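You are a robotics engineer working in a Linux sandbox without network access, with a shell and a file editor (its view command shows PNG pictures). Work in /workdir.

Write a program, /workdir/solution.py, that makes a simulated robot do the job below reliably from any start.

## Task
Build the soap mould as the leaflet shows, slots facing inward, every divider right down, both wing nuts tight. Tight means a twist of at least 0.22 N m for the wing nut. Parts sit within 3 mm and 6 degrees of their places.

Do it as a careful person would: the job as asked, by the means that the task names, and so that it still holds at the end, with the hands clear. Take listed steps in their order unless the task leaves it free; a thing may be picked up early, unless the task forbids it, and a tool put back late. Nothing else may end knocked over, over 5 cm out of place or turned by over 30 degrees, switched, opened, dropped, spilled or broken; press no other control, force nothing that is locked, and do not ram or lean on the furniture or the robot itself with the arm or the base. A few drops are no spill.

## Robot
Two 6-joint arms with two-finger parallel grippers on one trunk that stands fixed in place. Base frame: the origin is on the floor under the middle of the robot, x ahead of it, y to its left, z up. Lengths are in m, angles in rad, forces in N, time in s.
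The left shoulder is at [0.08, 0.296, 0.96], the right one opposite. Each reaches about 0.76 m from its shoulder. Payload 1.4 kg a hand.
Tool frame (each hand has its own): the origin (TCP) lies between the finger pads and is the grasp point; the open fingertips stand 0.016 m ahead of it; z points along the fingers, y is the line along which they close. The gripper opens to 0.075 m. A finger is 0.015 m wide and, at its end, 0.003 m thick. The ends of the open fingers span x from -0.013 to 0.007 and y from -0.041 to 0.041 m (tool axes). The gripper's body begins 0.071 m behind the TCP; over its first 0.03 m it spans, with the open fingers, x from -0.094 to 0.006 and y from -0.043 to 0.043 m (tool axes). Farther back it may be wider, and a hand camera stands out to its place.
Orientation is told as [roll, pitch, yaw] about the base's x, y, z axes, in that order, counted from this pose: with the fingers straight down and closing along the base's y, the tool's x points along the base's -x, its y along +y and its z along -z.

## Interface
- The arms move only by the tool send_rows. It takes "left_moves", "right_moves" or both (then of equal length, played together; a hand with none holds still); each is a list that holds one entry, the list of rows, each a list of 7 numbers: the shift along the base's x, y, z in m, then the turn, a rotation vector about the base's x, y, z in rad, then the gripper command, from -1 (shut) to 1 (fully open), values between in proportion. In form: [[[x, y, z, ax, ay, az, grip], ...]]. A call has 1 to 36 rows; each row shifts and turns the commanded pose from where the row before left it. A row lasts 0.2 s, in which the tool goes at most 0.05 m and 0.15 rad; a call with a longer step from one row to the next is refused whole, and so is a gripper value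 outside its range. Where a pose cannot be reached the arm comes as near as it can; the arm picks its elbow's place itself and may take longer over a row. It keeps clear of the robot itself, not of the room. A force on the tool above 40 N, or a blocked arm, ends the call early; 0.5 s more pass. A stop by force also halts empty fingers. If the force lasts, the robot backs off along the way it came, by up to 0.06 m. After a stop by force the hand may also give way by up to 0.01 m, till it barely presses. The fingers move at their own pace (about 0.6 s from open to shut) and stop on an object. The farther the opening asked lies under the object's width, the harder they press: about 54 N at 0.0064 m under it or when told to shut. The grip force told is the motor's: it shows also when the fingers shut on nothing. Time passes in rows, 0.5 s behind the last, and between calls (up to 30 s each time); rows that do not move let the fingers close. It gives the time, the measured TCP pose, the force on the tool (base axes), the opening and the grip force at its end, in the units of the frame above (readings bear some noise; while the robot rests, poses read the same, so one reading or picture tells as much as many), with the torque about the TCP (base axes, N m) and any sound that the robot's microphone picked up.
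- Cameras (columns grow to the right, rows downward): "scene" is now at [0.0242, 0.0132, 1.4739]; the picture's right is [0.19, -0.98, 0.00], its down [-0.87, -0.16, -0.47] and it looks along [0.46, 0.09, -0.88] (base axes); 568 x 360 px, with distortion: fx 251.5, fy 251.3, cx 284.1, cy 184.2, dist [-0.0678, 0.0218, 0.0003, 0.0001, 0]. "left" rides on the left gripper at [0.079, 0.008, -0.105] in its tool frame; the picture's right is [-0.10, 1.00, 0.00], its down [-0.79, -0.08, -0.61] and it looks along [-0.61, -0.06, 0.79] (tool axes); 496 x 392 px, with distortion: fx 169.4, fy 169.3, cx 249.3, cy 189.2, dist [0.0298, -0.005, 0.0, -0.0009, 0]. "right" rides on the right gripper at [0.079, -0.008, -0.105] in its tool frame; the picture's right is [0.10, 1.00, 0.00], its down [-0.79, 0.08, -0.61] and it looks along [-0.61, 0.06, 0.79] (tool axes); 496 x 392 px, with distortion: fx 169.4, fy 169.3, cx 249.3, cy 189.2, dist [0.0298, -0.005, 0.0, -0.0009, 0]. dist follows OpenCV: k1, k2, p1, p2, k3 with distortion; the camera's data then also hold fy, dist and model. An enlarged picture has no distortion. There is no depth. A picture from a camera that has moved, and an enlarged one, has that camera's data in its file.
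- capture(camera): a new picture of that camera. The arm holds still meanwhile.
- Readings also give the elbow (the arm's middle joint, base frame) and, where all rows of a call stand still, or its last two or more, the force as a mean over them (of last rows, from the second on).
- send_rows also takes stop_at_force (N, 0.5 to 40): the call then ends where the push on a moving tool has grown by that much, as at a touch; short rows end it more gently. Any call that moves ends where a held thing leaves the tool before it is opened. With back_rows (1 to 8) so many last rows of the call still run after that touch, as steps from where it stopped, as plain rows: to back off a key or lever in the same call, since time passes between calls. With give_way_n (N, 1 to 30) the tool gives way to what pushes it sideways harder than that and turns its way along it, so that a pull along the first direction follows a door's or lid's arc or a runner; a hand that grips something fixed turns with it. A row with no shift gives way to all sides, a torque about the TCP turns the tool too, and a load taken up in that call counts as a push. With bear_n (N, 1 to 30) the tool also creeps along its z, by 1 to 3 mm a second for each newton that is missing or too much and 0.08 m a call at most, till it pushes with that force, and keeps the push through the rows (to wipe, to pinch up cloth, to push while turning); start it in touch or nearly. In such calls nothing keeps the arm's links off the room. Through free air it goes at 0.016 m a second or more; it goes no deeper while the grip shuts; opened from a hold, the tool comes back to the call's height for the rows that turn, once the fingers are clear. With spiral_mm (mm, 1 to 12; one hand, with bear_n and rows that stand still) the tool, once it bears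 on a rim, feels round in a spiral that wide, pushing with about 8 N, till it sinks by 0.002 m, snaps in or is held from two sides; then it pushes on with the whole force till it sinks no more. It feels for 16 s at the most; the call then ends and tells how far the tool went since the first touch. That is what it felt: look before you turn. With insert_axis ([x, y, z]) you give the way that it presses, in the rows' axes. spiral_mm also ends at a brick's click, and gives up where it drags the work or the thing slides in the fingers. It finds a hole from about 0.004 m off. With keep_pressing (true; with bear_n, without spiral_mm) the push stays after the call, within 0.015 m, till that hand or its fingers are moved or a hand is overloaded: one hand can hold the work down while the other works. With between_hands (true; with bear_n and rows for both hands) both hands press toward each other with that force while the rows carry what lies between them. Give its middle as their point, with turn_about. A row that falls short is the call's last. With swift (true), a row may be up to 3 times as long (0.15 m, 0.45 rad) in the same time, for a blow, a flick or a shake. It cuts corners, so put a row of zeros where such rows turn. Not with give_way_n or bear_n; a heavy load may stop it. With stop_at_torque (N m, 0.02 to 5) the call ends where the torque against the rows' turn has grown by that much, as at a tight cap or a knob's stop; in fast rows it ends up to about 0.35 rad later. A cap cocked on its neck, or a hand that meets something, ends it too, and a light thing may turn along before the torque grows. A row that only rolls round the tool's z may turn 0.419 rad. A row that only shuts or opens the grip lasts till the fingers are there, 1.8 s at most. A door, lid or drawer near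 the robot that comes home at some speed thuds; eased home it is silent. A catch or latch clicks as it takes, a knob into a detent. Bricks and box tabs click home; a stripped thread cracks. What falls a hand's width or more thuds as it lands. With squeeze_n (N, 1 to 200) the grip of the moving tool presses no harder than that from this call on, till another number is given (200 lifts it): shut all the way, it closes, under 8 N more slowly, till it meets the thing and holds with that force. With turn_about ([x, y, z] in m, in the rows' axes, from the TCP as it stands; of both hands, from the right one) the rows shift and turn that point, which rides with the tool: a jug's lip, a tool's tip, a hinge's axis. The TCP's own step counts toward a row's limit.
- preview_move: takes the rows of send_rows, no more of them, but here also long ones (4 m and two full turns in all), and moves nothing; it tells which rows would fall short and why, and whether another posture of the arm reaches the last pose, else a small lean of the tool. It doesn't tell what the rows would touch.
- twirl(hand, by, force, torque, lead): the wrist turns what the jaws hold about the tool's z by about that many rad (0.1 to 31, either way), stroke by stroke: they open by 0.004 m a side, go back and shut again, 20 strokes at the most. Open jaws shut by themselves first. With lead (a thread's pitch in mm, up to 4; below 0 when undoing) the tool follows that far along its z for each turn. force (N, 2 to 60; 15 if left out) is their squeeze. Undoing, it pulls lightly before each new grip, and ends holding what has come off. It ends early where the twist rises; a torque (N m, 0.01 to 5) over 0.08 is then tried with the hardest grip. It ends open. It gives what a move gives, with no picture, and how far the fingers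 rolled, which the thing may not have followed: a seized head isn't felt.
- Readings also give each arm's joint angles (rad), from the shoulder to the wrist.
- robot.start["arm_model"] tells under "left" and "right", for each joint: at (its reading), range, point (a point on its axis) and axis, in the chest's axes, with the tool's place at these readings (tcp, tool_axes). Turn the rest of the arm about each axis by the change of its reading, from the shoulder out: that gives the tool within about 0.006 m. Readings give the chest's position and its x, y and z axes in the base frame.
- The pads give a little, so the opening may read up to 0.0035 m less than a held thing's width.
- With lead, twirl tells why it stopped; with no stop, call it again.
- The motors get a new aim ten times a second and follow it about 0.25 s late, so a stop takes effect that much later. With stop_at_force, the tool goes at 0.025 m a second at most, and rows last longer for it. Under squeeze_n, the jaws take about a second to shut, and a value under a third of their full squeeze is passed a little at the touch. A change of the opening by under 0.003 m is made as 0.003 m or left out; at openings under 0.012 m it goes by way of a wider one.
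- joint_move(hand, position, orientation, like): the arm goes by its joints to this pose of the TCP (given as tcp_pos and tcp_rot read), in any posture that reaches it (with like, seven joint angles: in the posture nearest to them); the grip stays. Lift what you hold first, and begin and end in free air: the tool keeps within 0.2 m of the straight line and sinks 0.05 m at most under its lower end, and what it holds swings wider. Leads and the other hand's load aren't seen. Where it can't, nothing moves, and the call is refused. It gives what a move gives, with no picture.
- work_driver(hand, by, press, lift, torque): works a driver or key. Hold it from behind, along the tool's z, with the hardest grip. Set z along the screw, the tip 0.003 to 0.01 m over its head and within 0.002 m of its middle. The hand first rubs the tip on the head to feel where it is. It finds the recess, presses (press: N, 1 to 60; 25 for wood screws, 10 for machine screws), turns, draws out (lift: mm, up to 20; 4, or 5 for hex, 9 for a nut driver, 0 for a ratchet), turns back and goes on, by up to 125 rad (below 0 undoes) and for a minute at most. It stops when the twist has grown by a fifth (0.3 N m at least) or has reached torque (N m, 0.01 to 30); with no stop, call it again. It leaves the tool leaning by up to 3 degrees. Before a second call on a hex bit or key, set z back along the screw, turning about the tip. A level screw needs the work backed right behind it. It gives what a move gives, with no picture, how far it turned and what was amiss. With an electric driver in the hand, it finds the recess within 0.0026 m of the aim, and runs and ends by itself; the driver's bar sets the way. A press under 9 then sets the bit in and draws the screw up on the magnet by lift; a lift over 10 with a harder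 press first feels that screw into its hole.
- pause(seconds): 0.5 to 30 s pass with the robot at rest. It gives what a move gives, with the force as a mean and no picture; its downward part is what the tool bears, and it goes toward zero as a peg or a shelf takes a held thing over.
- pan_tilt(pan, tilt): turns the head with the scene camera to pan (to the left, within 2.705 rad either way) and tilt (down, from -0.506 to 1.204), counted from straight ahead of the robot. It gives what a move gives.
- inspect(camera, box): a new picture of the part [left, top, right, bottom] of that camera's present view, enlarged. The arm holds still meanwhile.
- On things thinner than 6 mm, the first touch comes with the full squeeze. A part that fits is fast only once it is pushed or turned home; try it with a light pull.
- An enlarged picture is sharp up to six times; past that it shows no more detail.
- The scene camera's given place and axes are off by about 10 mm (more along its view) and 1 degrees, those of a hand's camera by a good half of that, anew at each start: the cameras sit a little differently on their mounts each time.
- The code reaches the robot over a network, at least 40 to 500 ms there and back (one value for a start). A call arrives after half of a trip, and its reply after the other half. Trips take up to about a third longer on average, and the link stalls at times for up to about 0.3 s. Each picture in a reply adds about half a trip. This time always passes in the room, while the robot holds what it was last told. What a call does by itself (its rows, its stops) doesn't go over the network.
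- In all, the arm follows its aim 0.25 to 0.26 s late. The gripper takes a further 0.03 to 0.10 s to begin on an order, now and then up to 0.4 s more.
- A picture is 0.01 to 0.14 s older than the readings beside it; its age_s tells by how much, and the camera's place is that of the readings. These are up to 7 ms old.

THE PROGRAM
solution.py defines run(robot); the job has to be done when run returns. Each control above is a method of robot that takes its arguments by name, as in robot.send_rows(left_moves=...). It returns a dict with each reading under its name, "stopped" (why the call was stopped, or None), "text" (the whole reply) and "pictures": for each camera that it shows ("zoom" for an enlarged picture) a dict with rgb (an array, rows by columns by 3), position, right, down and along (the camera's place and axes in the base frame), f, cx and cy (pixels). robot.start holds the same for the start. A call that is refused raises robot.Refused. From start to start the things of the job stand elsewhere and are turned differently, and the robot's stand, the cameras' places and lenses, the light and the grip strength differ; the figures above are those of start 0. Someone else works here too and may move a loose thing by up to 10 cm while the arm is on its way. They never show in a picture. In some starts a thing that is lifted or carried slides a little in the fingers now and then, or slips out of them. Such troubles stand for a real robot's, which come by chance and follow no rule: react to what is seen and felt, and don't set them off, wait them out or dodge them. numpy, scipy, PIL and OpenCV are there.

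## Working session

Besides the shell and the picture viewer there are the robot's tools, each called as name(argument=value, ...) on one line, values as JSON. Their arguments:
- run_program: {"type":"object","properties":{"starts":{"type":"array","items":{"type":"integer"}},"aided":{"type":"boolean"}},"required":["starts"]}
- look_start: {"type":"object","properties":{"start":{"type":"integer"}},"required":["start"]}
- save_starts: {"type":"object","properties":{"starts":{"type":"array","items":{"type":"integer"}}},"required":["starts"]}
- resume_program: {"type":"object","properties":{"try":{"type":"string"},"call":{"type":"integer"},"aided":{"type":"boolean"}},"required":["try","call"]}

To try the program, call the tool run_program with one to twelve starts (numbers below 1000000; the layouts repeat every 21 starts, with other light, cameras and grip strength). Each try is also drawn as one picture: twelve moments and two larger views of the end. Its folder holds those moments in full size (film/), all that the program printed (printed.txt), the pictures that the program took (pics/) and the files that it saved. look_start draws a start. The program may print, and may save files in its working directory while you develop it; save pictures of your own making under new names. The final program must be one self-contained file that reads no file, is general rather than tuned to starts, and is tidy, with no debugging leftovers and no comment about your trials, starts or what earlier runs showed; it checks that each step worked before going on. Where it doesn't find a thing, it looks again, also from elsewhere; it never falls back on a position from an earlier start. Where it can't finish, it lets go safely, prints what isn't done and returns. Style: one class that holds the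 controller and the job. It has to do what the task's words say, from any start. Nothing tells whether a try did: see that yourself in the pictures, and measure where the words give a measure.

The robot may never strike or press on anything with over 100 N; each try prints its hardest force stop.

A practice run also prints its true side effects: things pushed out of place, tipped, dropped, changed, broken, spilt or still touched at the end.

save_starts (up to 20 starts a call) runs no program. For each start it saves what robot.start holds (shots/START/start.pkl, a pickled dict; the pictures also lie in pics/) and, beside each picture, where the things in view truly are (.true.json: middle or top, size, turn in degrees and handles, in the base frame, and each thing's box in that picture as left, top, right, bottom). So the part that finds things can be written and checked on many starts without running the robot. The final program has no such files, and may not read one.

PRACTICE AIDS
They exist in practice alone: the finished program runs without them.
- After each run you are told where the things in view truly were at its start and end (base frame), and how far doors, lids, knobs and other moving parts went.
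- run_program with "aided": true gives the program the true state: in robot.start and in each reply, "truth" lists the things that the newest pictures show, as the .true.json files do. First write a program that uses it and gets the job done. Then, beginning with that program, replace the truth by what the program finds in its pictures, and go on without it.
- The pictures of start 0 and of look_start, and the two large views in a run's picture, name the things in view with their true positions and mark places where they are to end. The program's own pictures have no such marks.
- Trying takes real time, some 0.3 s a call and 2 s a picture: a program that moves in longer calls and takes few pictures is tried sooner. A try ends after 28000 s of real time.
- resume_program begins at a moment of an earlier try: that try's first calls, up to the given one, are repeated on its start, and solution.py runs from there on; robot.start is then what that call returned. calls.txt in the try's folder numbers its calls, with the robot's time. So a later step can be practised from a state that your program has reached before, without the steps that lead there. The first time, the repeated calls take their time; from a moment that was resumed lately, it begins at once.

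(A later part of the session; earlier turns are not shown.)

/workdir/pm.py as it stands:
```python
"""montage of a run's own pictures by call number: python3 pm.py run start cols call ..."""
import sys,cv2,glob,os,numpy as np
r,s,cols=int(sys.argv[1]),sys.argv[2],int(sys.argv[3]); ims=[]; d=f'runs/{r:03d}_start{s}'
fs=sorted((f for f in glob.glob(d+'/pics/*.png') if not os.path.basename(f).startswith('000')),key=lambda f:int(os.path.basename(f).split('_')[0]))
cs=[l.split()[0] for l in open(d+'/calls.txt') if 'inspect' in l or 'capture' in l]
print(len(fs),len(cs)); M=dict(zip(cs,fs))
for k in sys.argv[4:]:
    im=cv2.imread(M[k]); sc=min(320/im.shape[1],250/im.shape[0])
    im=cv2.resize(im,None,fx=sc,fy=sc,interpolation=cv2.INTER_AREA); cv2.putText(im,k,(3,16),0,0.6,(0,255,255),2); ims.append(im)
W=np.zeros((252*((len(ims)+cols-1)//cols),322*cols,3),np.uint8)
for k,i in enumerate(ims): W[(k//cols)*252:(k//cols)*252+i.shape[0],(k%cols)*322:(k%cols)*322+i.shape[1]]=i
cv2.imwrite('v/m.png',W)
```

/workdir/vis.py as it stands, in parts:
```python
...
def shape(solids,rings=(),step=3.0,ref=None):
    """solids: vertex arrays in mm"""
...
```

run_program(starts=[93,94,95,96,97,98,99,100,101,102,103,104])

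```text
start 93: the program ran to its end; ended at 2116 s after 977 calls; force stops 0; side effects: none; picture: runs/053_start93/film.png
truly, at the start (base frame, m): mould base middle [0.546, 0.106, 0.784], turned 84.0 degrees; long mould side middle [0.388, 0.424, 0.764], turned -106.0 degrees; short mould end middle [0.645, 0.436, 0.76], turned 95.0 degrees; clamp bar middle [0.372, 0.122, 0.748], turned 31.0 degrees; long mould side middle [0.458, 0.392, 0.764], turned 93.0 degrees; short mould end middle [0.721, 0.38, 0.76], turned 93.0 degrees; clamp bar middle [0.519, 0.417, 0.748], turned 7.0 degrees; long divider middle [0.612, -0.168, 0.764], turned -72.0 degrees; cross divider middle [0.515, -0.199, 0.773], turned -72.0 degrees; cross divider middle [0.547, -0.189, 0.773], turned -72.0 degrees; cross divider middle [0.58, -0.178, 0.773], turned -72.0 degrees; wing nut middle [0.425, -0.152, 0.747], turned 78.0 degrees; wing nut middle [0.41, -0.294, 0.747], turned -153.0 degrees
truly, at the end (base frame, m): mould base middle [0.408, 0.051, 0.784], turned 87.0 degrees; long mould side middle [0.461, 0.048, 0.778], turned 87.0 degrees; short mould end middle [0.413, 0.143, 0.782], turned 177.0 degrees; clamp bar middle [0.402, -0.059, 0.804], turned 88.0 degrees; long mould side middle [0.355, 0.054, 0.778], turned -93.0 degrees; short mould end middle [0.404, -0.041, 0.782], turned -3.0 degrees; clamp bar middle [0.414, 0.16, 0.804], turned -93.0 degrees; long divider middle [0.408, 0.051, 0.78], turned 87.0 degrees; cross divider middle [0.411, 0.096, 0.789], turned 177.0 degrees; cross divider middle [0.409, 0.051, 0.789], turned 177.0 degrees; cross divider middle [0.406, 0.007, 0.789], turned -3.0 degrees; wing nut middle [0.414, 0.161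, 0.822], turned 99.0 degrees; wing nut middle [0.402, -0.059, 0.822], turned -114.0 degrees; divider block middle [0.56, -0.177, 0.747], turned -83.0 degrees
The mould is built.

start 94: the program ran to its end; ended at 2401 s after 1284 calls; force stops 0; side effects: none; picture: runs/053_start94/film.png
truly, at the start (base frame, m): mould base middle [0.465, -0.114, 0.784], turned -92.0 degrees; long mould side middle [0.467, 0.287, 0.764], turned -94.0 degrees; short mould end middle [0.691, 0.075, 0.76], turned -113.0 degrees; clamp bar middle [0.421, 0.14, 0.748], turned -175.0 degrees; long mould side middle [0.532, 0.237, 0.764], turned 95.0 degrees; short mould end middle [0.405, 0.301, 0.76], turned 65.0 degrees; clamp bar middle [0.685, 0.204, 0.748], turned 48.0 degrees; long divider middle [0.685, -0.37, 0.764], turned -96.0 degrees; cross divider middle [0.584, -0.359, 0.773], turned -96.0 degrees; cross divider middle [0.618, -0.363, 0.773], turned -96.0 degrees; cross divider middle [0.652, -0.366, 0.773], turned -96.0 degrees; wing nut middle [0.5, -0.374, 0.747], turned -165.0 degrees; wing nut middle [0.514, -0.502, 0.747], turned 151.0 degrees; divider block middle [0.635, -0.364, 0.747], turned -96.0 degrees
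truly, at the end (base frame, m): mould base middle [0.466, 0.0, 0.784], turned -90.0 degrees; long mould side middle [0.413, -0.001, 0.778], turned -90.0 degrees; short mould end middle [0.467, -0.092, 0.782], turned 0.0 degrees; clamp bar middle [0.466, 0.11, 0.804], turned -89.0 degrees; long mould side middle [0.519, 0.0, 0.778], turned 90.0 degrees; short mould end middle [0.465, 0.092, 0.782], turned -180.0 degrees; clamp bar middle [0.466, -0.109, 0.804], turned 90.0 degrees; long divider middle [0.466, -0.001, 0.78], turned 91.0 degrees; cross divider middle [0.465, 0.044, 0.789], turned 0.0 degrees; cross divider middle [0.466, 0.0, 0.789], turned 0.0 degrees; cross divider middle [0.466, -0.045, 0.789], turned 0.0 degrees; wing nut middle [0.466, -0.11, 0.822], turned 59.0 degrees; wing nut middle [0.466, 0.11, 0.822], turned 68.0 degrees
Setback: the short end would not go in.
Setback: the cross divider is no longer in its place.
The mould is built.

start 95: the program ran to its end; ended at 2372 s after 1269 calls; force stops 0; side effects: none; picture: runs/053_start95/film.png
truly, at the start (base frame, m): mould base middle [0.653, 0.064, 0.784], turned -85.0 degrees; long mould side middle [0.422, 0.389, 0.764], turned -79.0 degrees; short mould end middle [0.497, 0.231, 0.76], turned -5.0 degrees; clamp bar middle [0.399, 0.089, 0.748], turned -12.0 degrees; long mould side middle [0.547, 0.456, 0.764], turned 81.0 degrees; short mould end middle [0.474, 0.014, 0.76], turned 106.0 degrees; clamp bar middle [0.711, 0.338, 0.748], turned 164.0 degrees; long divider middle [0.558, -0.214, 0.764], turned -66.0 degrees; cross divider middle [0.464, -0.254, 0.773], turned -66.0 degrees; cross divider middle [0.495, -0.241, 0.773], turned -66.0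 degrees; cross divider middle [0.526, -0.227, 0.773], turned -66.0 degrees; wing nut middle [0.397, -0.149, 0.747], turned -10.0 degrees; wing nut middle [0.4, -0.288, 0.747], turned 117.0 degrees; divider block middle [0.511, -0.234, 0.747], turned -66.0 degrees
truly, at the end (base frame, m): mould base middle [0.458, 0.04, 0.784], turned -93.0 degrees; long mould side middle [0.405, 0.043, 0.778], turned -93.0 degrees; short mould end middle [0.453, -0.052, 0.782], turned -3.0 degrees; clamp bar middle [0.452, -0.07, 0.804], turned -92.0 degrees; long mould side middle [0.511, 0.038, 0.778], turned 87.0 degrees; short mould end middle [0.462, 0.132, 0.782], turned 177.0 degrees; clamp bar middle [0.463, 0.15, 0.804], turned 88.0 degrees; long divider middle [0.457, 0.04, 0.78], turned 87.0 degrees; cross divider middle [0.459, 0.084, 0.789], turned -3.0 degrees; cross divider middle [0.457, 0.04, 0.789], turned -3.0 degrees; cross divider middle [0.455, -0.004, 0.789], turned -3.0 degrees; wing nut middle [0.463, 0.15, 0.822], turned 60.0 degrees; wing nut middle [0.452, -0.07, 0.822], turned -114.0 degrees; divider block middle [0.508, -0.235, 0.747], turned -67.0 degrees
Setback: the short end faces the wrong way.
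Setback: the clamp bar is no longer in its place.
Setback: the jaws did not get round the wing nut.
The mould is built.

start 96: the program ran to its end; ended at 1996 s after 928 calls; force stops 0; side effects: none; picture: runs/053_start96/film.png
truly, at the start (base frame, m): mould base middle [0.467, 0.055, 0.784], turned -74.0 degrees; long mould side middle [0.255, 0.232, 0.764], turned -97.0 degrees; short mould end middle [0.632, 0.437, 0.76], turned 88.0 degrees; clamp bar middle [0.312, -0.019, 0.748], turned -6.0 degrees; long mould side middle [0.507, 0.274, 0.764], turned -178.0 degrees; short mould end middle [0.49, 0.505, 0.76], turned -167.0 degrees; clamp bar middle [0.51, 0.37, 0.748], turned -125.0 degrees; long divider middle [0.408, -0.258, 0.764], turned -104.0 degrees; cross divider middle [0.309, -0.233, 0.773], turned -104.0 degrees; cross divider middle [0.342, -0.241, 0.773], turned -104.0 degrees; cross divider middle [0.375, -0.25, 0.773], turned -104.0 degrees; wing nut middle [0.324, -0.131, 0.747], turned 138.0 degrees; wing nut middle [0.262, -0.135, 0.747], turned -119.0 degrees; divider block middle [0.358, -0.245, 0.747], turned -104.0 degrees
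truly, at the end (base frame, m): mould base middle [0.371, 0.017, 0.784], turned -86.0 degrees; long mould side middle [0.318, 0.013, 0.778], turned -86.0 degrees; short mould end middle [0.378, -0.074, 0.782], turned 4.0 degrees; clamp bar middle [0.363, 0.128, 0.804], turned 95.0 degrees; long mould side middle [0.424, 0.022, 0.778], turned 94.0 degrees; short mould end middle [0.365, 0.109, 0.782], turned -176.0 degrees; clamp bar middle [0.38, -0.092, 0.804], turned -85.0 degrees; long divider middle [0.371, 0.017, 0.78], turned -86.0 degrees; cross divider middle [0.368, 0.062, 0.789], turned -175.0 degrees; cross divider middle [0.371, 0.017, 0.789], turned -176.0 degrees; cross divider middle [0.374, -0.027, 0.789], turned -176.0 degrees; wing nut middle [0.363, 0.127, 0.822], turned 6.0 degrees; wing nut middle [0.379, -0.092, 0.822], turned -111.0 degrees; divider block middle [0.356, -0.245, 0.747], turned -105.0 degrees
The mould is built.

start 97: the program ran to its end; ended at 2210 s after 1127 calls; force stops 0; side effects: none; picture: runs/053_start97/film.png
truly, at the start (base frame, m): mould base middle [0.496, 0.146, 0.784], turned 9.0 degrees; long mould side middle [0.426, 0.417, 0.764], turned 99.0 degrees; short mould end middle [0.629, 0.326, 0.76], turned -73.0 degrees; clamp bar middle [0.627, 0.01, 0.748], turned -95.0 degrees; long mould side middle [0.507, 0.504, 0.764], turned 87.0 degrees; short mould end middle [0.686, 0.53, 0.76], turned -101.0 degrees; clamp bar middle [0.571, 0.456, 0.748], turned -178.0 degrees; long divider middle [0.563, -0.114, 0.764], turned -64.0 degrees; cross divider middle [0.472, -0.159, 0.773], turned -64.0 degrees; cross divider middle [0.502, -0.144, 0.773], turned -64.0 degrees; cross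 divider middle [0.533, -0.129, 0.773], turned -64.0 degrees; wing nut middle [0.363, -0.077, 0.747], turned 27.0 degrees; wing nut middle [0.373, -0.213, 0.747], turned 78.0 degrees; divider block middle [0.518, -0.137, 0.747], turned -64.0 degrees
truly, at the end (base frame, m): mould base middle [0.396, 0.074, 0.784], turned 80.0 degrees; long mould side middle [0.343, 0.083, 0.778], turned -100.0 degrees; short mould end middle [0.379, -0.016, 0.782], turned -10.0 degrees; clamp bar middle [0.377, -0.034, 0.804], turned -99.0 degrees; long mould side middle [0.448, 0.066, 0.778], turned 80.0 degrees; short mould end middle [0.41, 0.165, 0.782], turned 170.0 degrees; clamp bar middle [0.414, 0.182, 0.804], turned 81.0 degrees; long divider middle [0.395, 0.075, 0.78], turned 80.0 degrees; cross divider middle [0.402, 0.119, 0.789], turned 170.0 degrees; cross divider middle [0.395, 0.074, 0.789], turned -10.0 degrees; cross divider middle [0.387, 0.031, 0.789], turned -9.0 degrees; wing nut middle [0.415, 0.183, 0.822], turned 116.0 degrees; wing nut middle [0.377, -0.034, 0.822], turned -104.0 degrees
Setback: the clamp bar is not where it seemed to be.
The mould is built.

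start 98: the program ran to its end; ended at 2542 s after 1120 calls; force stops 0; side effects: none; picture: runs/053_start98/film.png
truly, at the start (base frame, m): mould base middle [0.519, 0.111, 0.784], turned -85.0 degrees; long mould side middle [0.344, 0.405, 0.764], turned -115.0 degrees; short mould end middle [0.683, 0.183, 0.76], turned -90.0 degrees; clamp bar middle [0.347, 0.1, 0.748], turned 62.0 degrees; long mould side middle [0.46, 0.455, 0.764], turned 103.0 degrees; short mould end middle [0.539, 0.384, 0.76], turned 62.0 degrees; clamp bar middle [0.641, 0.468, 0.748], turned 91.0 degrees; long divider middle [0.57, -0.158, 0.764], turned -82.0 degrees; cross divider middle [0.469, -0.172, 0.773], turned -82.0 degrees; cross divider middle [0.502, -0.167, 0.773], turned -82.0 degrees; cross divider middle [0.536, -0.163, 0.773], turned -82.0 degrees; wing nut middle [0.391, -0.064, 0.747], turned 106.0 degrees; wing nut middle [0.405, -0.209, 0.747], turned 142.0 degrees; divider block middle [0.519, -0.165, 0.747], turned -82.0 degrees
truly, at the end (base frame, m): mould base middle [0.361, 0.08, 0.784], turned -95.0 degrees; long mould side middle [0.414, 0.076, 0.778], turned 85.0 degrees; short mould end middle [0.369, 0.171, 0.782], turned 175.0 degrees; clamp bar middle [0.352, -0.03, 0.804], turned 86.0 degrees; long mould side middle [0.308, 0.084, 0.778], turned -95.0 degrees; short mould end middle [0.353, -0.012, 0.782], turned -5.0 degrees; clamp bar middle [0.37, 0.189, 0.804], turned 85.0 degrees; long divider middle [0.361, 0.079, 0.78], turned -95.0 degrees; cross divider middle [0.365, 0.124, 0.789], turned 176.0 degrees; cross divider middle [0.361, 0.079, 0.789], turned 176.0 degrees; cross divider middle [0.358,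 0.035, 0.789], turned -5.0 degrees; wing nut middle [0.352, -0.03, 0.822], turned -104.0 degrees; wing nut middle [0.371, 0.189, 0.822], turned 118.0 degrees; divider block middle [0.519, -0.165, 0.747], turned -80.0 degrees
Setback: the base is not where it was pulled to.
The mould is built.

start 99: the program ran to its end; ended at 1973 s after 978 calls; force stops 0; side effects: none; picture: runs/053_start99/film.png
truly, at the start (base frame, m): mould base middle [0.549, -0.061, 0.784], turned 63.0 degrees; long mould side middle [0.336, 0.362, 0.764], turned -105.0 degrees; short mould end middle [0.342, 0.133, 0.76], turned -170.0 degrees; clamp bar middle [0.366, -0.023, 0.748], turned -26.0 degrees; long mould side middle [0.42, 0.326, 0.764], turned 96.0 degrees; short mould end middle [0.575, 0.177, 0.76], turned -161.0 degrees; clamp bar middle [0.531, 0.339, 0.748], turned 6.0 degrees; long divider middle [0.528, -0.362, 0.764], turned -95.0 degrees; cross divider middle [0.426, -0.353, 0.773], turned -95.0 degrees; cross divider middle [0.46, -0.356, 0.773], turned -95.0 degrees; cross divider middle [0.494, -0.359, 0.773], turned -95.0 degrees; wing nut middle [0.338, -0.265, 0.747], turned 65.0 degrees; wing nut middle [0.359, -0.458, 0.747], turned 131.0 degrees; divider block middle [0.477, -0.358, 0.747], turned -95.0 degrees
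truly, at the end (base frame, m): mould base middle [0.364, -0.007, 0.784], turned 89.0 degrees; long mould side middle [0.417, -0.008, 0.778], turned 89.0 degrees; short mould end middle [0.366, 0.085, 0.782], turned 179.0 degrees; clamp bar middle [0.363, -0.118, 0.804], turned -90.0 degrees; long mould side middle [0.311, -0.007, 0.778], turned -91.0 degrees; short mould end middle [0.363, -0.099, 0.782], turned -1.0 degrees; clamp bar middle [0.365, 0.102, 0.804], turned 90.0 degrees; long divider middle [0.364, -0.007, 0.78], turned 89.0 degrees; cross divider middle [0.365, 0.038, 0.789], turned -1.0 degrees; cross divider middle [0.364, -0.007, 0.789], turned 179.0 degrees; cross divider middle [0.363, -0.052, 0.789], turned 179.0 degrees; wing nut middle [0.362, -0.117, 0.822], turned -111.0 degrees; wing nut middle [0.366, 0.103, 0.822], turned 148.0 degrees; divider block middle [0.472, -0.357, 0.747], turned -97.0 degrees
The mould is built.

start 100: the program ran to its end; ended at 1984 s after 1042 calls; force stops 0; side effects: none; picture: runs/053_start100/film.png
truly, at the start (base frame, m): mould base middle [0.61, 0.02, 0.784], turned -90.0 degrees; long mould side middle [0.45, 0.303, 0.764], turned 68.0 degrees; short mould end middle [0.706, 0.387, 0.76], turned 99.0 degrees; clamp bar middle [0.467, 0.076, 0.748], turned -160.0 degrees; long mould side middle [0.555, 0.378, 0.764], turned 82.0 degrees; short mould end middle [0.723, 0.175, 0.76], turned 102.0 degrees; clamp bar middle [0.646, 0.31, 0.748], turned -174.0 degrees; long divider middle [0.552, -0.234, 0.764], turned -61.0 degrees; cross divider middle [0.463, -0.283, 0.773], turned -61.0 degrees; cross divider middle [0.493, -0.267, 0.773], turned -61.0 degrees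; cross divider middle [0.522, -0.25, 0.773], turned -61.0 degrees; wing nut middle [0.435, -0.101, 0.747], turned 163.0 degrees; wing nut middle [0.387, -0.283, 0.747], turned -32.0 degrees; divider block middle [0.508, -0.259, 0.747], turned -61.0 degrees
truly, at the end (base frame, m): mould base middle [0.468, 0.014, 0.784], turned -94.0 degrees; long mould side middle [0.415, 0.017, 0.778], turned -94.0 degrees; short mould end middle [0.475, 0.106, 0.782], turned 176.0 degrees; clamp bar middle [0.476, 0.124, 0.804], turned -93.0 degrees; long mould side middle [0.522, 0.01, 0.778], turned 86.0 degrees; short mould end middle [0.462, -0.078, 0.782], turned -4.0 degrees; clamp bar middle [0.461, -0.096, 0.804], turned 87.0 degrees; long divider middle [0.468, 0.014, 0.78], turned 86.0 degrees; cross divider middle [0.471, 0.058, 0.789], turned -4.0 degrees; cross divider middle [0.468, 0.014, 0.789], turned -3.0 degrees; cross divider middle [0.465, -0.03, 0.789], turned -3.0 degrees; wing nut middle [0.476, 0.123, 0.822], turned -173.0 degrees; wing nut middle [0.461, -0.096, 0.822], turned -123.0 degrees; divider block middle [0.504, -0.261, 0.747], turned -63.0 degrees
The mould is built.

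start 101: the program ran to its end; ended at 2440 s after 1023 calls; force stops 0; side effects: none; picture: runs/053_start101/film.png
truly, at the start (base frame, m): mould base middle [0.536, -0.064, 0.784], turned -95.0 degrees; long mould side middle [0.319, 0.219, 0.764], turned 104.0 degrees; short mould end middle [0.481, 0.375, 0.76], turned 79.0 degrees; clamp bar middle [0.338, -0.104, 0.748], turned 13.0 degrees; long mould side middle [0.413, 0.275, 0.764], turned 85.0 degrees; short mould end middle [0.55, 0.124, 0.76], turned 30.0 degrees; clamp bar middle [0.707, 0.195, 0.748], turned 165.0 degrees; long divider middle [0.614, -0.374, 0.764], turned -117.0 degrees; cross divider middle [0.524, -0.327, 0.773], turned -117.0 degrees; cross divider middle [0.554, -0.343, 0.773], turned -117.0 degrees; cross divider middle [0.584, -0.358, 0.773], turned -117.0 degrees; wing nut middle [0.383, -0.23, 0.747], turned 127.0 degrees; wing nut middle [0.341, -0.329, 0.747], turned 82.0 degrees
truly, at the end (base frame, m): mould base middle [0.373, -0.022, 0.784], turned -88.0 degrees; long mould side middle [0.426, -0.021, 0.778], turned 92.0 degrees; short mould end middle [0.376, -0.114, 0.782], turned 2.0 degrees; clamp bar middle [0.376, -0.132, 0.804], turned -87.0 degrees; long mould side middle [0.32, -0.024, 0.778], turned -88.0 degrees; short mould end middle [0.37, 0.07, 0.782], turned -178.0 degrees; clamp bar middle [0.369, 0.087, 0.804], turned 92.0 degrees; long divider middle [0.373, -0.022, 0.78], turned -88.0 degrees; cross divider middle [0.372, 0.023, 0.789], turned -178.0 degrees; cross divider middle [0.373, -0.023, 0.789], turned 2.0 degrees; cross divider middle [0.374, -0.067, 0.789], turned 2.0 degrees; wing nut middle [0.37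, 0.088, 0.822], turned -31.0 degrees; wing nut middle [0.376, -0.132, 0.822], turned 70.0 degrees; divider block middle [0.565, -0.349, 0.747], turned -117.0 degrees
The mould is built.

start 102: the program ran to its end; ended at 2208 s after 1024 calls; force stops 0; side effects: none; picture: runs/053_start102/film.png
truly, at the start (base frame, m): mould base middle [0.45, 0.005, 0.784], turned -72.0 degrees; long mould side middle [0.241, 0.347, 0.764], turned -108.0 degrees; short mould end middle [0.283, 0.027, 0.76], turned 117.0 degrees; clamp bar middle [0.438, 0.214, 0.748], turned 90.0 degrees; long mould side middle [0.532, 0.401, 0.764], turned 84.0 degrees; short mould end middle [0.348, 0.487, 0.76], turned -119.0 degrees; clamp bar middle [0.373, 0.297, 0.748], turned 136.0 degrees; long divider middle [0.32, -0.295, 0.764], turned -110.0 degrees; cross divider middle [0.224, -0.26, 0.773], turned -110.0 degrees; cross divider middle [0.256, -0.272, 0.773], turned -110.0 degrees; cross divider middle [0.288, -0.283, 0.773], turned -110.0 degrees; wing nut middle [0.271, -0.129, 0.747], turned 160.0 degrees; wing nut middle [0.267, -0.419, 0.747], turned -176.0 degrees; divider block middle [0.272, -0.278, 0.747], turned -110.0 degrees; leaflet middle [0.729, 0.121, 0.873], turned -95.0 degrees
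truly, at the end (base frame, m): mould base middle [0.309, -0.021, 0.784], turned -119.0 degrees; long mould side middle [0.263, 0.004, 0.778], turned -119.0 degrees; short mould end middle [0.353, 0.06, 0.782], turned 151.0 degrees; clamp bar middle [0.257, -0.117, 0.804], turned 62.0 degrees; long mould side middle [0.356, -0.046, 0.778], turned 61.0 degrees; short mould end middle [0.265, -0.102, 0.782], turned -28.0 degrees; clamp bar middle [0.362, 0.076, 0.804], turned 62.0 degrees; long divider middle [0.309, -0.021, 0.78], turned -119.0 degrees; cross divider middle [0.33, 0.018, 0.789], turned 151.0 degrees; cross divider middle [0.309, -0.021, 0.789], turned 152.0 degrees; cross divider middle [0.287, -0.06, 0.789], turned 152.0 degrees; wing nut middle [0.362, 0.076, 0.822], turned 56.0 degrees; wing nut middle [0.256, -0.117, 0.822], turned -135.0 degrees; divider block middle [0.27, -0.277, 0.747], turned -112.0 degrees
Setback: the wing nut is not on its stud.
The mould is built.

start 103: the program ran to its end; ended at 2185 s after 1001 calls; force stops 0; side effects: none; picture: runs/053_start103/film.png
truly, at the start (base frame, m): mould base middle [0.51, 0.016, 0.784], turned -90.0 degrees; long mould side middle [0.55, 0.499, 0.764], turned 163.0 degrees; short mould end middle [0.592, 0.252, 0.76], turned -59.0 degrees; clamp bar middle [0.343, 0.203, 0.748], turned 107.0 degrees; long mould side middle [0.458, 0.317, 0.764], turned 93.0 degrees; short mould end middle [0.319, 0.34, 0.76], turned -137.0 degrees; clamp bar middle [0.699, 0.34, 0.748], turned 44.0 degrees; long divider middle [0.519, -0.288, 0.764], turned -70.0 degrees; cross divider middle [0.423, -0.323, 0.773], turned -70.0 degrees; cross divider middle [0.455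, -0.311, 0.773], turned -70.0 degrees; cross divider middle [0.487, -0.3, 0.773], turned -70.0 degrees; wing nut middle [0.361, -0.016, 0.747], turned 110.0 degrees; wing nut middle [0.334, -0.2, 0.747], turned 157.0 degrees; divider block middle [0.471, -0.306, 0.747], turned -70.0 degrees; leaflet middle [0.731, -0.059, 0.873], turned -88.0 degrees
truly, at the end (base frame, m): mould base middle [0.354, 0.002, 0.784], turned -93.0 degrees; long mould side middle [0.3, 0.005, 0.778], turned -93.0 degrees; short mould end middle [0.349, -0.09, 0.782], turned -3.0 degrees; clamp bar middle [0.36, 0.112, 0.804], turned 87.0 degrees; long mould side middle [0.407, 0.0, 0.778], turned 87.0 degrees; short mould end middle [0.36, 0.094, 0.782], turned 177.0 degrees; clamp bar middle [0.348, -0.107, 0.804], turned 87.0 degrees; long divider middle [0.354, 0.002, 0.78], turned 86.0 degrees; cross divider middle [0.357, 0.047, 0.789], turned -3.0 degrees; cross divider middle [0.354, 0.002, 0.789], turned -3.0 degrees; cross divider middle [0.351, -0.042, 0.789], turned -3.0 degrees; wing nut middle [0.36, 0.112, 0.822], turned 151.0 degrees; wing nut middle [0.347, -0.107, 0.822], turned 70.0 degrees; divider block middle [0.468, -0.306, 0.747], turned -70.0 degrees
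The mould is built.

start 104: the program ran to its end; ended at 2003 s after 981 calls; force stops 0; side effects: none; picture: runs/053_start104/film.png
truly, at the start (base frame, m): mould base middle [0.582, -0.024, 0.784], turned -98.0 degrees; long mould side middle [0.479, 0.318, 0.764], turned 96.0 degrees; short mould end middle [0.405, 0.045, 0.76], turned -3.0 degrees; clamp bar middle [0.392, -0.005, 0.748], turned 104.0 degrees; long mould side middle [0.409, 0.301, 0.764], turned 93.0 degrees; short mould end middle [0.575, 0.394, 0.76], turned 131.0 degrees; clamp bar middle [0.591, 0.223, 0.748], turned -16.0 degrees; long divider middle [0.614, -0.348, 0.764], turned -113.0 degrees; cross divider middle [0.52, -0.308, 0.773], turned -113.0 degrees; cross divider middle [0.551, -0.321, 0.773], turned -113.0 degrees; cross divider middle [0.583, -0.334, 0.773], turned -113.0 degrees; wing nut middle [0.457, -0.25, 0.747], turned 10.0 degrees; wing nut middle [0.405, -0.388, 0.747], turned 1.0 degrees; divider block middle [0.567, -0.328, 0.747], turned -113.0 degrees
truly, at the end (base frame, m): mould base middle [0.361, 0.0, 0.784], turned -92.0 degrees; long mould side middle [0.308, 0.003, 0.778], turned -92.0 degrees; short mould end middle [0.357, -0.092, 0.782], turned -2.0 degrees; clamp bar middle [0.365, 0.11, 0.804], turned 88.0 degrees; long mould side middle [0.414, -0.002, 0.778], turned 88.0 degrees; short mould end middle [0.365, 0.092, 0.782], turned 178.0 degrees; clamp bar middle [0.357, -0.109, 0.804], turned -92.0 degrees; long divider middle [0.361, 0.0, 0.78], turned -92.0 degrees; cross divider middle [0.362, 0.044, 0.789], turned 178.0 degrees; cross divider middle [0.361, 0.0, 0.789], turned 178.0 degrees; cross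 divider middle [0.359, -0.044, 0.789], turned -2.0 degrees; wing nut middle [0.401, 0.066, 0.769], turned -94.0 degrees; wing nut middle [0.356, -0.11, 0.822], turned 69.0 degrees; divider block middle [0.564, -0.326, 0.747], turned -113.0 degrees
Setback: the wing nut slipped out of the jaws.
Setback: the right arm was stopped on its way (stopped in row 1 (right hand): the held thing left the tool; the commanded pose is now the measured one).
Setback: no grasp takes the wing nut to its place.
Setback: no grasp takes the wing nut to its place.
Setback: no grasp takes the wing nut to its place.
Setback: no grasp takes the wing nut to its place.
Setback: the wing nut is no longer in its place.
Not done: wing nut.
```

```bash
cd /workdir && cp solution.py final_053.py && cp -r src src_053 && python3 - <<'E'
for s in (104,102):
    L=[l.split() for l in open(f'runs/053_start{s}/calls.txt')]
    # starts of surveys
    caps=[int(l[0]) for l in L if l[3]=='capture']; st=[c for p,c in zip([-99]+caps,caps) if c-p>12]
    print(s,st)
    k=st[1] if st[1]>200 else st[2]
    print(' '.join(f'{l[0]}:{int(float(l[1]))}:{l[3][:4]}' for l in L[k-50:k]))
E
```

```text
104 [4, 794, 830, 866, 902, 938]
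745:1541:send 746:1542:send 747:1542:insp 748:1545:send 749:1547:send 750:1548:send 751:1549:send 752:1549:insp 753:1551:send 754:1552:send 755:1555:send 756:1556:send 757:1563:send 758:1563:insp 759:1565:send 760:1567:send 761:1568:insp 762:1570:send 763:1572:send 764:1574:send 765:1576:send 766:1577:insp 767:1585:send 768:1586:send 769:1587:insp 770:1589:send 771:1591:send 772:1594:send 773:1595:send 774:1596:send 775:1598:send 776:1600:send 777:1600:insp 778:1608:send 779:1608:insp 780:1611:send 781:1613:send 782:1613:insp 783:1615:send 784:1617:send 785:1620:send 786:1622:send 787:1624:send 788:1625:insp 789:1630:send 790:1632:send 791:1637:send 792:1638:join 793:1640:send 794:1640:capt
102 [4, 926]
877:1976:send 878:1977:send 879:1980:send 880:1981:send 881:1982:send 882:1983:send 883:1984:insp 884:1987:send 885:1988:send 886:1989:send 887:1990:send 888:1991:insp 889:1994:send 890:1995:send 891:1996:send 892:1998:send 893:2000:send 894:2001:send 895:2002:send 896:2004:send 897:2004:insp 898:2007:send 899:2008:send 900:2009:send 901:2011:send 902:2013:send 903:2014:send 904:2015:send 905:2017:send 906:2017:insp 907:2019:send 908:2020:send 909:2027:send 910:2027:insp 911:2028:insp 912:2029:insp 913:2030:insp 914:2032:insp 915:2033:insp 916:2034:insp 917:2035:insp 918:2036:insp 919:2038:send 920:2040:send 921:2042:send 922:2043:send 923:2046:send 924:2047:join 925:2049:send 926:2050:capt
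```

```bash
cd /workdir && python3 pm.py 53 104 5 777 779 782 788 820 >/dev/null; cp v/m.png v/a.png; python3 pm.py 53 102 5 888 897 906 910 918 > /dev/null; python3 - <<'E'
import cv2,numpy as np,glob
a=cv2.imread('v/a.png');b=cv2.imread('v/m.png')
fs=sorted(glob.glob('runs/053_start104/film/*.png')); print(fs[-5:]); gs=sorted(glob.glob('runs/053_start102/film/*.png')); print(gs[-4:])
c=np.hstack([cv2.resize(cv2.imread(f),(536,335)) for f in (fs[-1],gs[-3],gs[-1])]); c=np.pad(c,((0,0),(0,a.shape[1]-c.shape[1]),(0,0)))
cv2.imwrite('v/m.png',np.vstack([a,b,c]))
E
```

```text
['runs/053_start104/film/07_849s.png', 'runs/053_start104/film/08_1048s.png', 'runs/053_start104/film/09_1374s.png', 'runs/053_start104/film/10_1695s.png', 'runs/053_start104/film/11_2003s.png']
['runs/053_start102/film/08_1128s.png', 'runs/053_start102/film/09_1402s.png', 'runs/053_start102/film/10_1833s.png', 'runs/053_start102/film/11_2208s.png']
```

View /workdir/v/m.png

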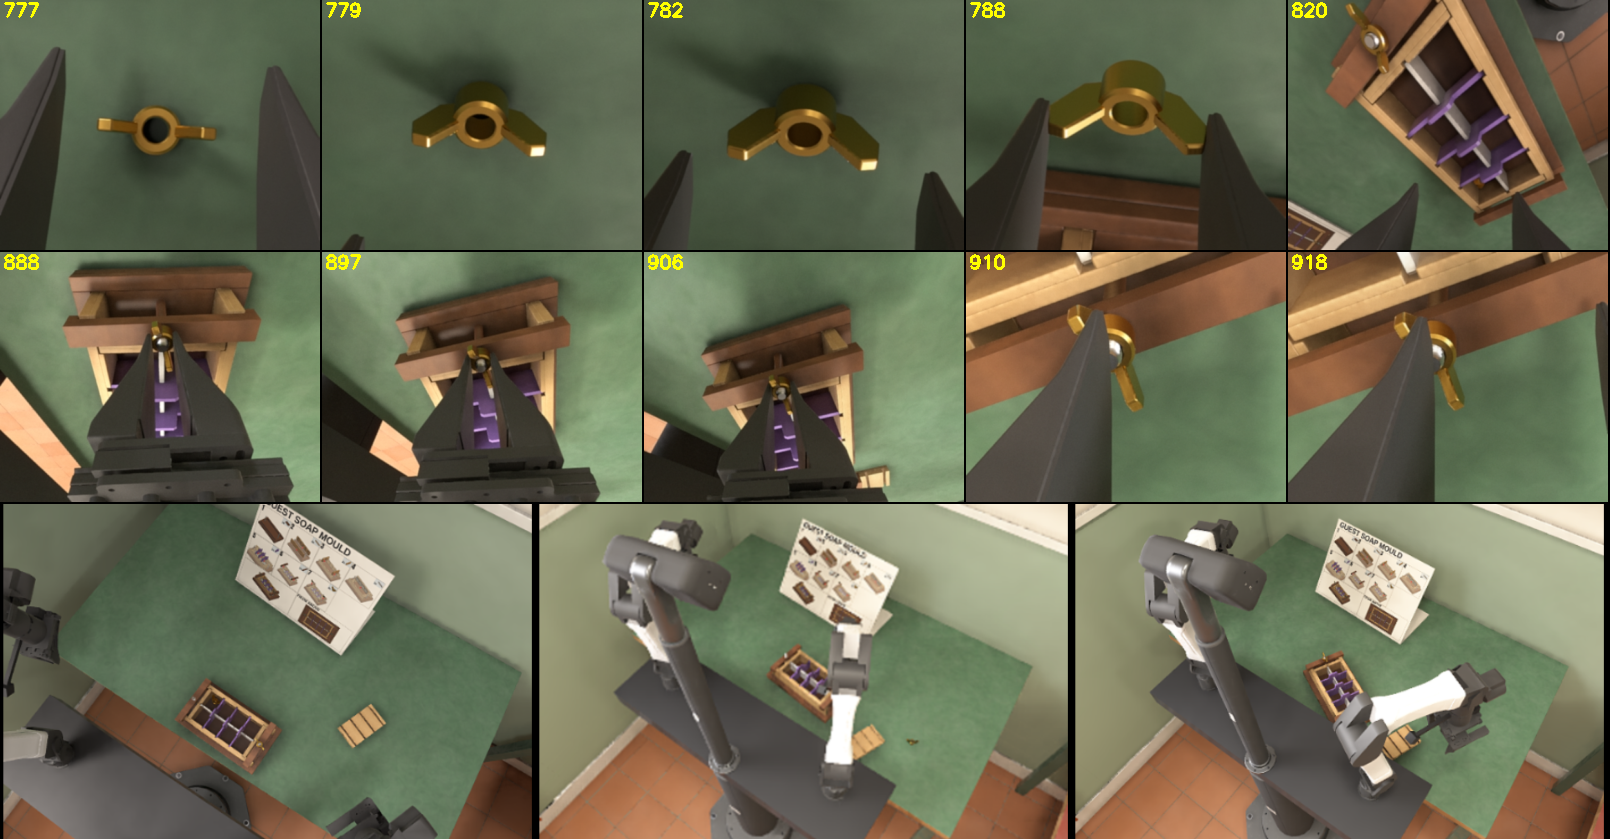

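```bash
cd /workdir && python3 - <<'E'
import glob,re,numpy as np
for r,s in ((52,80),(53,95),(53,94)):
    L=[l.split() for l in open(f'runs/0{r}_start{s}/calls.txt')]
    caps=[int(l[0]) for l in L if l[3]=='capture']; st=[c for p,c in zip([-99]+caps,caps) if c-p>12]
    k=[x for x in st if x>150][0]
    print(s,st,' '.join(l[0] for l in L[k-60:k] if l[3]=='inspect'))
fin=[]
for f in glob.glob('runs/04[78]_*/printed.txt')+glob.glob('runs/050_*/printed.txt'):
    seq=[]
    for l in open(f):
        if l.startswith('  twist'): seq.append(float(l.split()[2]))
        if l.startswith('== saved wing nut'): fin.append(seq[-4:]); seq=[]
print(len(fin),np.percentile([s[-1] for s in fin],[0,10,50,90,100])); print([s for s in fin if s[-1]<0.3]); print(fin[:8])
E
```

```text
80 [4, 403, 655] 344 348 350 351 355 357 362 365 368 372 374 375 377 381 382 386 388 393 400
95 [4, 360, 602, 1178] 301 303 306 307 312 314 319 322 325 329 331 332 334 338 339 343 345 350 357
94 [4, 362, 630] 303 304 307 311 312 318 322 323 328 330 331 335 339 340 346 351 358
44 [0.243  0.347  0.387  0.4391 0.477 ]
[[0.267, 0.24, 0.22, 0.243], [0.21, 0.257, 0.187, 0.29]]
[[0.2, 0.19, 0.26, 0.42], [0.25, 0.23, 0.15, 0.35], [0.227, 0.223, 0.207, 0.347], [0.203, 0.18, 0.313, 0.383], [0.217, 0.157, 0.317, 0.387], [0.273, 0.193, 0.32, 0.41], [0.267, 0.24, 0.22, 0.243], [0.297, 0.333, 0.21, 0.373]]
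```

```bash
cd /workdir && python3 - <<'E'
import glob
for f in sorted(glob.glob('runs/04[78]_*/printed.txt')+glob.glob('runs/050_*/printed.txt')):
    seq=[];last=None;prev=None
    for l in open(f):
        if l.startswith('  twist'): last=float(l.split()[2]); seq.append(l.rstrip()[:70])
        elif seq and ' look ' in l and 'BASE' in l: seq.append('     look '+l[l.find('shift'):].rstrip()[:60])
        if l.startswith('== saved wing nut'):
            if last<0.335: print(f,prev,l.strip()); print('\n'.join(seq[-16:]))
            seq=[]
        if l.startswith('== saved'): prev=l.strip()
E
cat x/resume.txt | tail -3
```

```text
runs/047_start26/printed.txt == saved clamp bar call 628 t 1215.1 == saved wing nut call 856 t 1824.9
  twist 74 0.077 friction 0.08 lag 1.8
  twist 66 0.08 friction 0.08 lag 1.9
  twist 58 0.157 friction 0.08 lag 2.0
  twist 50 0.197 friction 0.08 lag 2.3
  twist 42 0.267 friction 0.08 lag 2.4
     look shift [-2.6  0.3 -1.8] fix [-0.1 -0.  -0. ] held [-0.9  0.5 
  twist 34 0.24 friction 0.08 lag 2.3
  twist 26 0.22 friction 0.08 lag 2.5
  twist 18 0.243 friction 0.08 lag 2.7
     look shift [ 2.8 -0.7 -3.4] fix [ 0.  0. -0.] held [-0.2 -0.7 -0.
runs/048_start30/printed.txt == saved wing nut call 1013 t 1977.2 == saved wing nut call 1215 t 2505.4
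  twist -24 0.09 friction 0.07 lag 1.7
  twist -32 0.167 friction 0.07 lag 2.2
  twist -40 0.21 friction 0.07 lag 1.9
  twist -48 0.257 friction 0.07 lag 2.3
     look shift [-1.9 -0.3 -1.1] fix [ 0. -0.  0.] held [ 0.9  0.5  0.
  twist -56 0.187 friction 0.07 lag 2.4
  twist -64 0.29 friction 0.07 lag 2.1
     look shift [-5.8 -2.4 -3. ] fix [ 0. -0.  0.] held [-0.6 -0.5  0.
040 17 535
040 19 578 trouble
040 18 578 trouble
```

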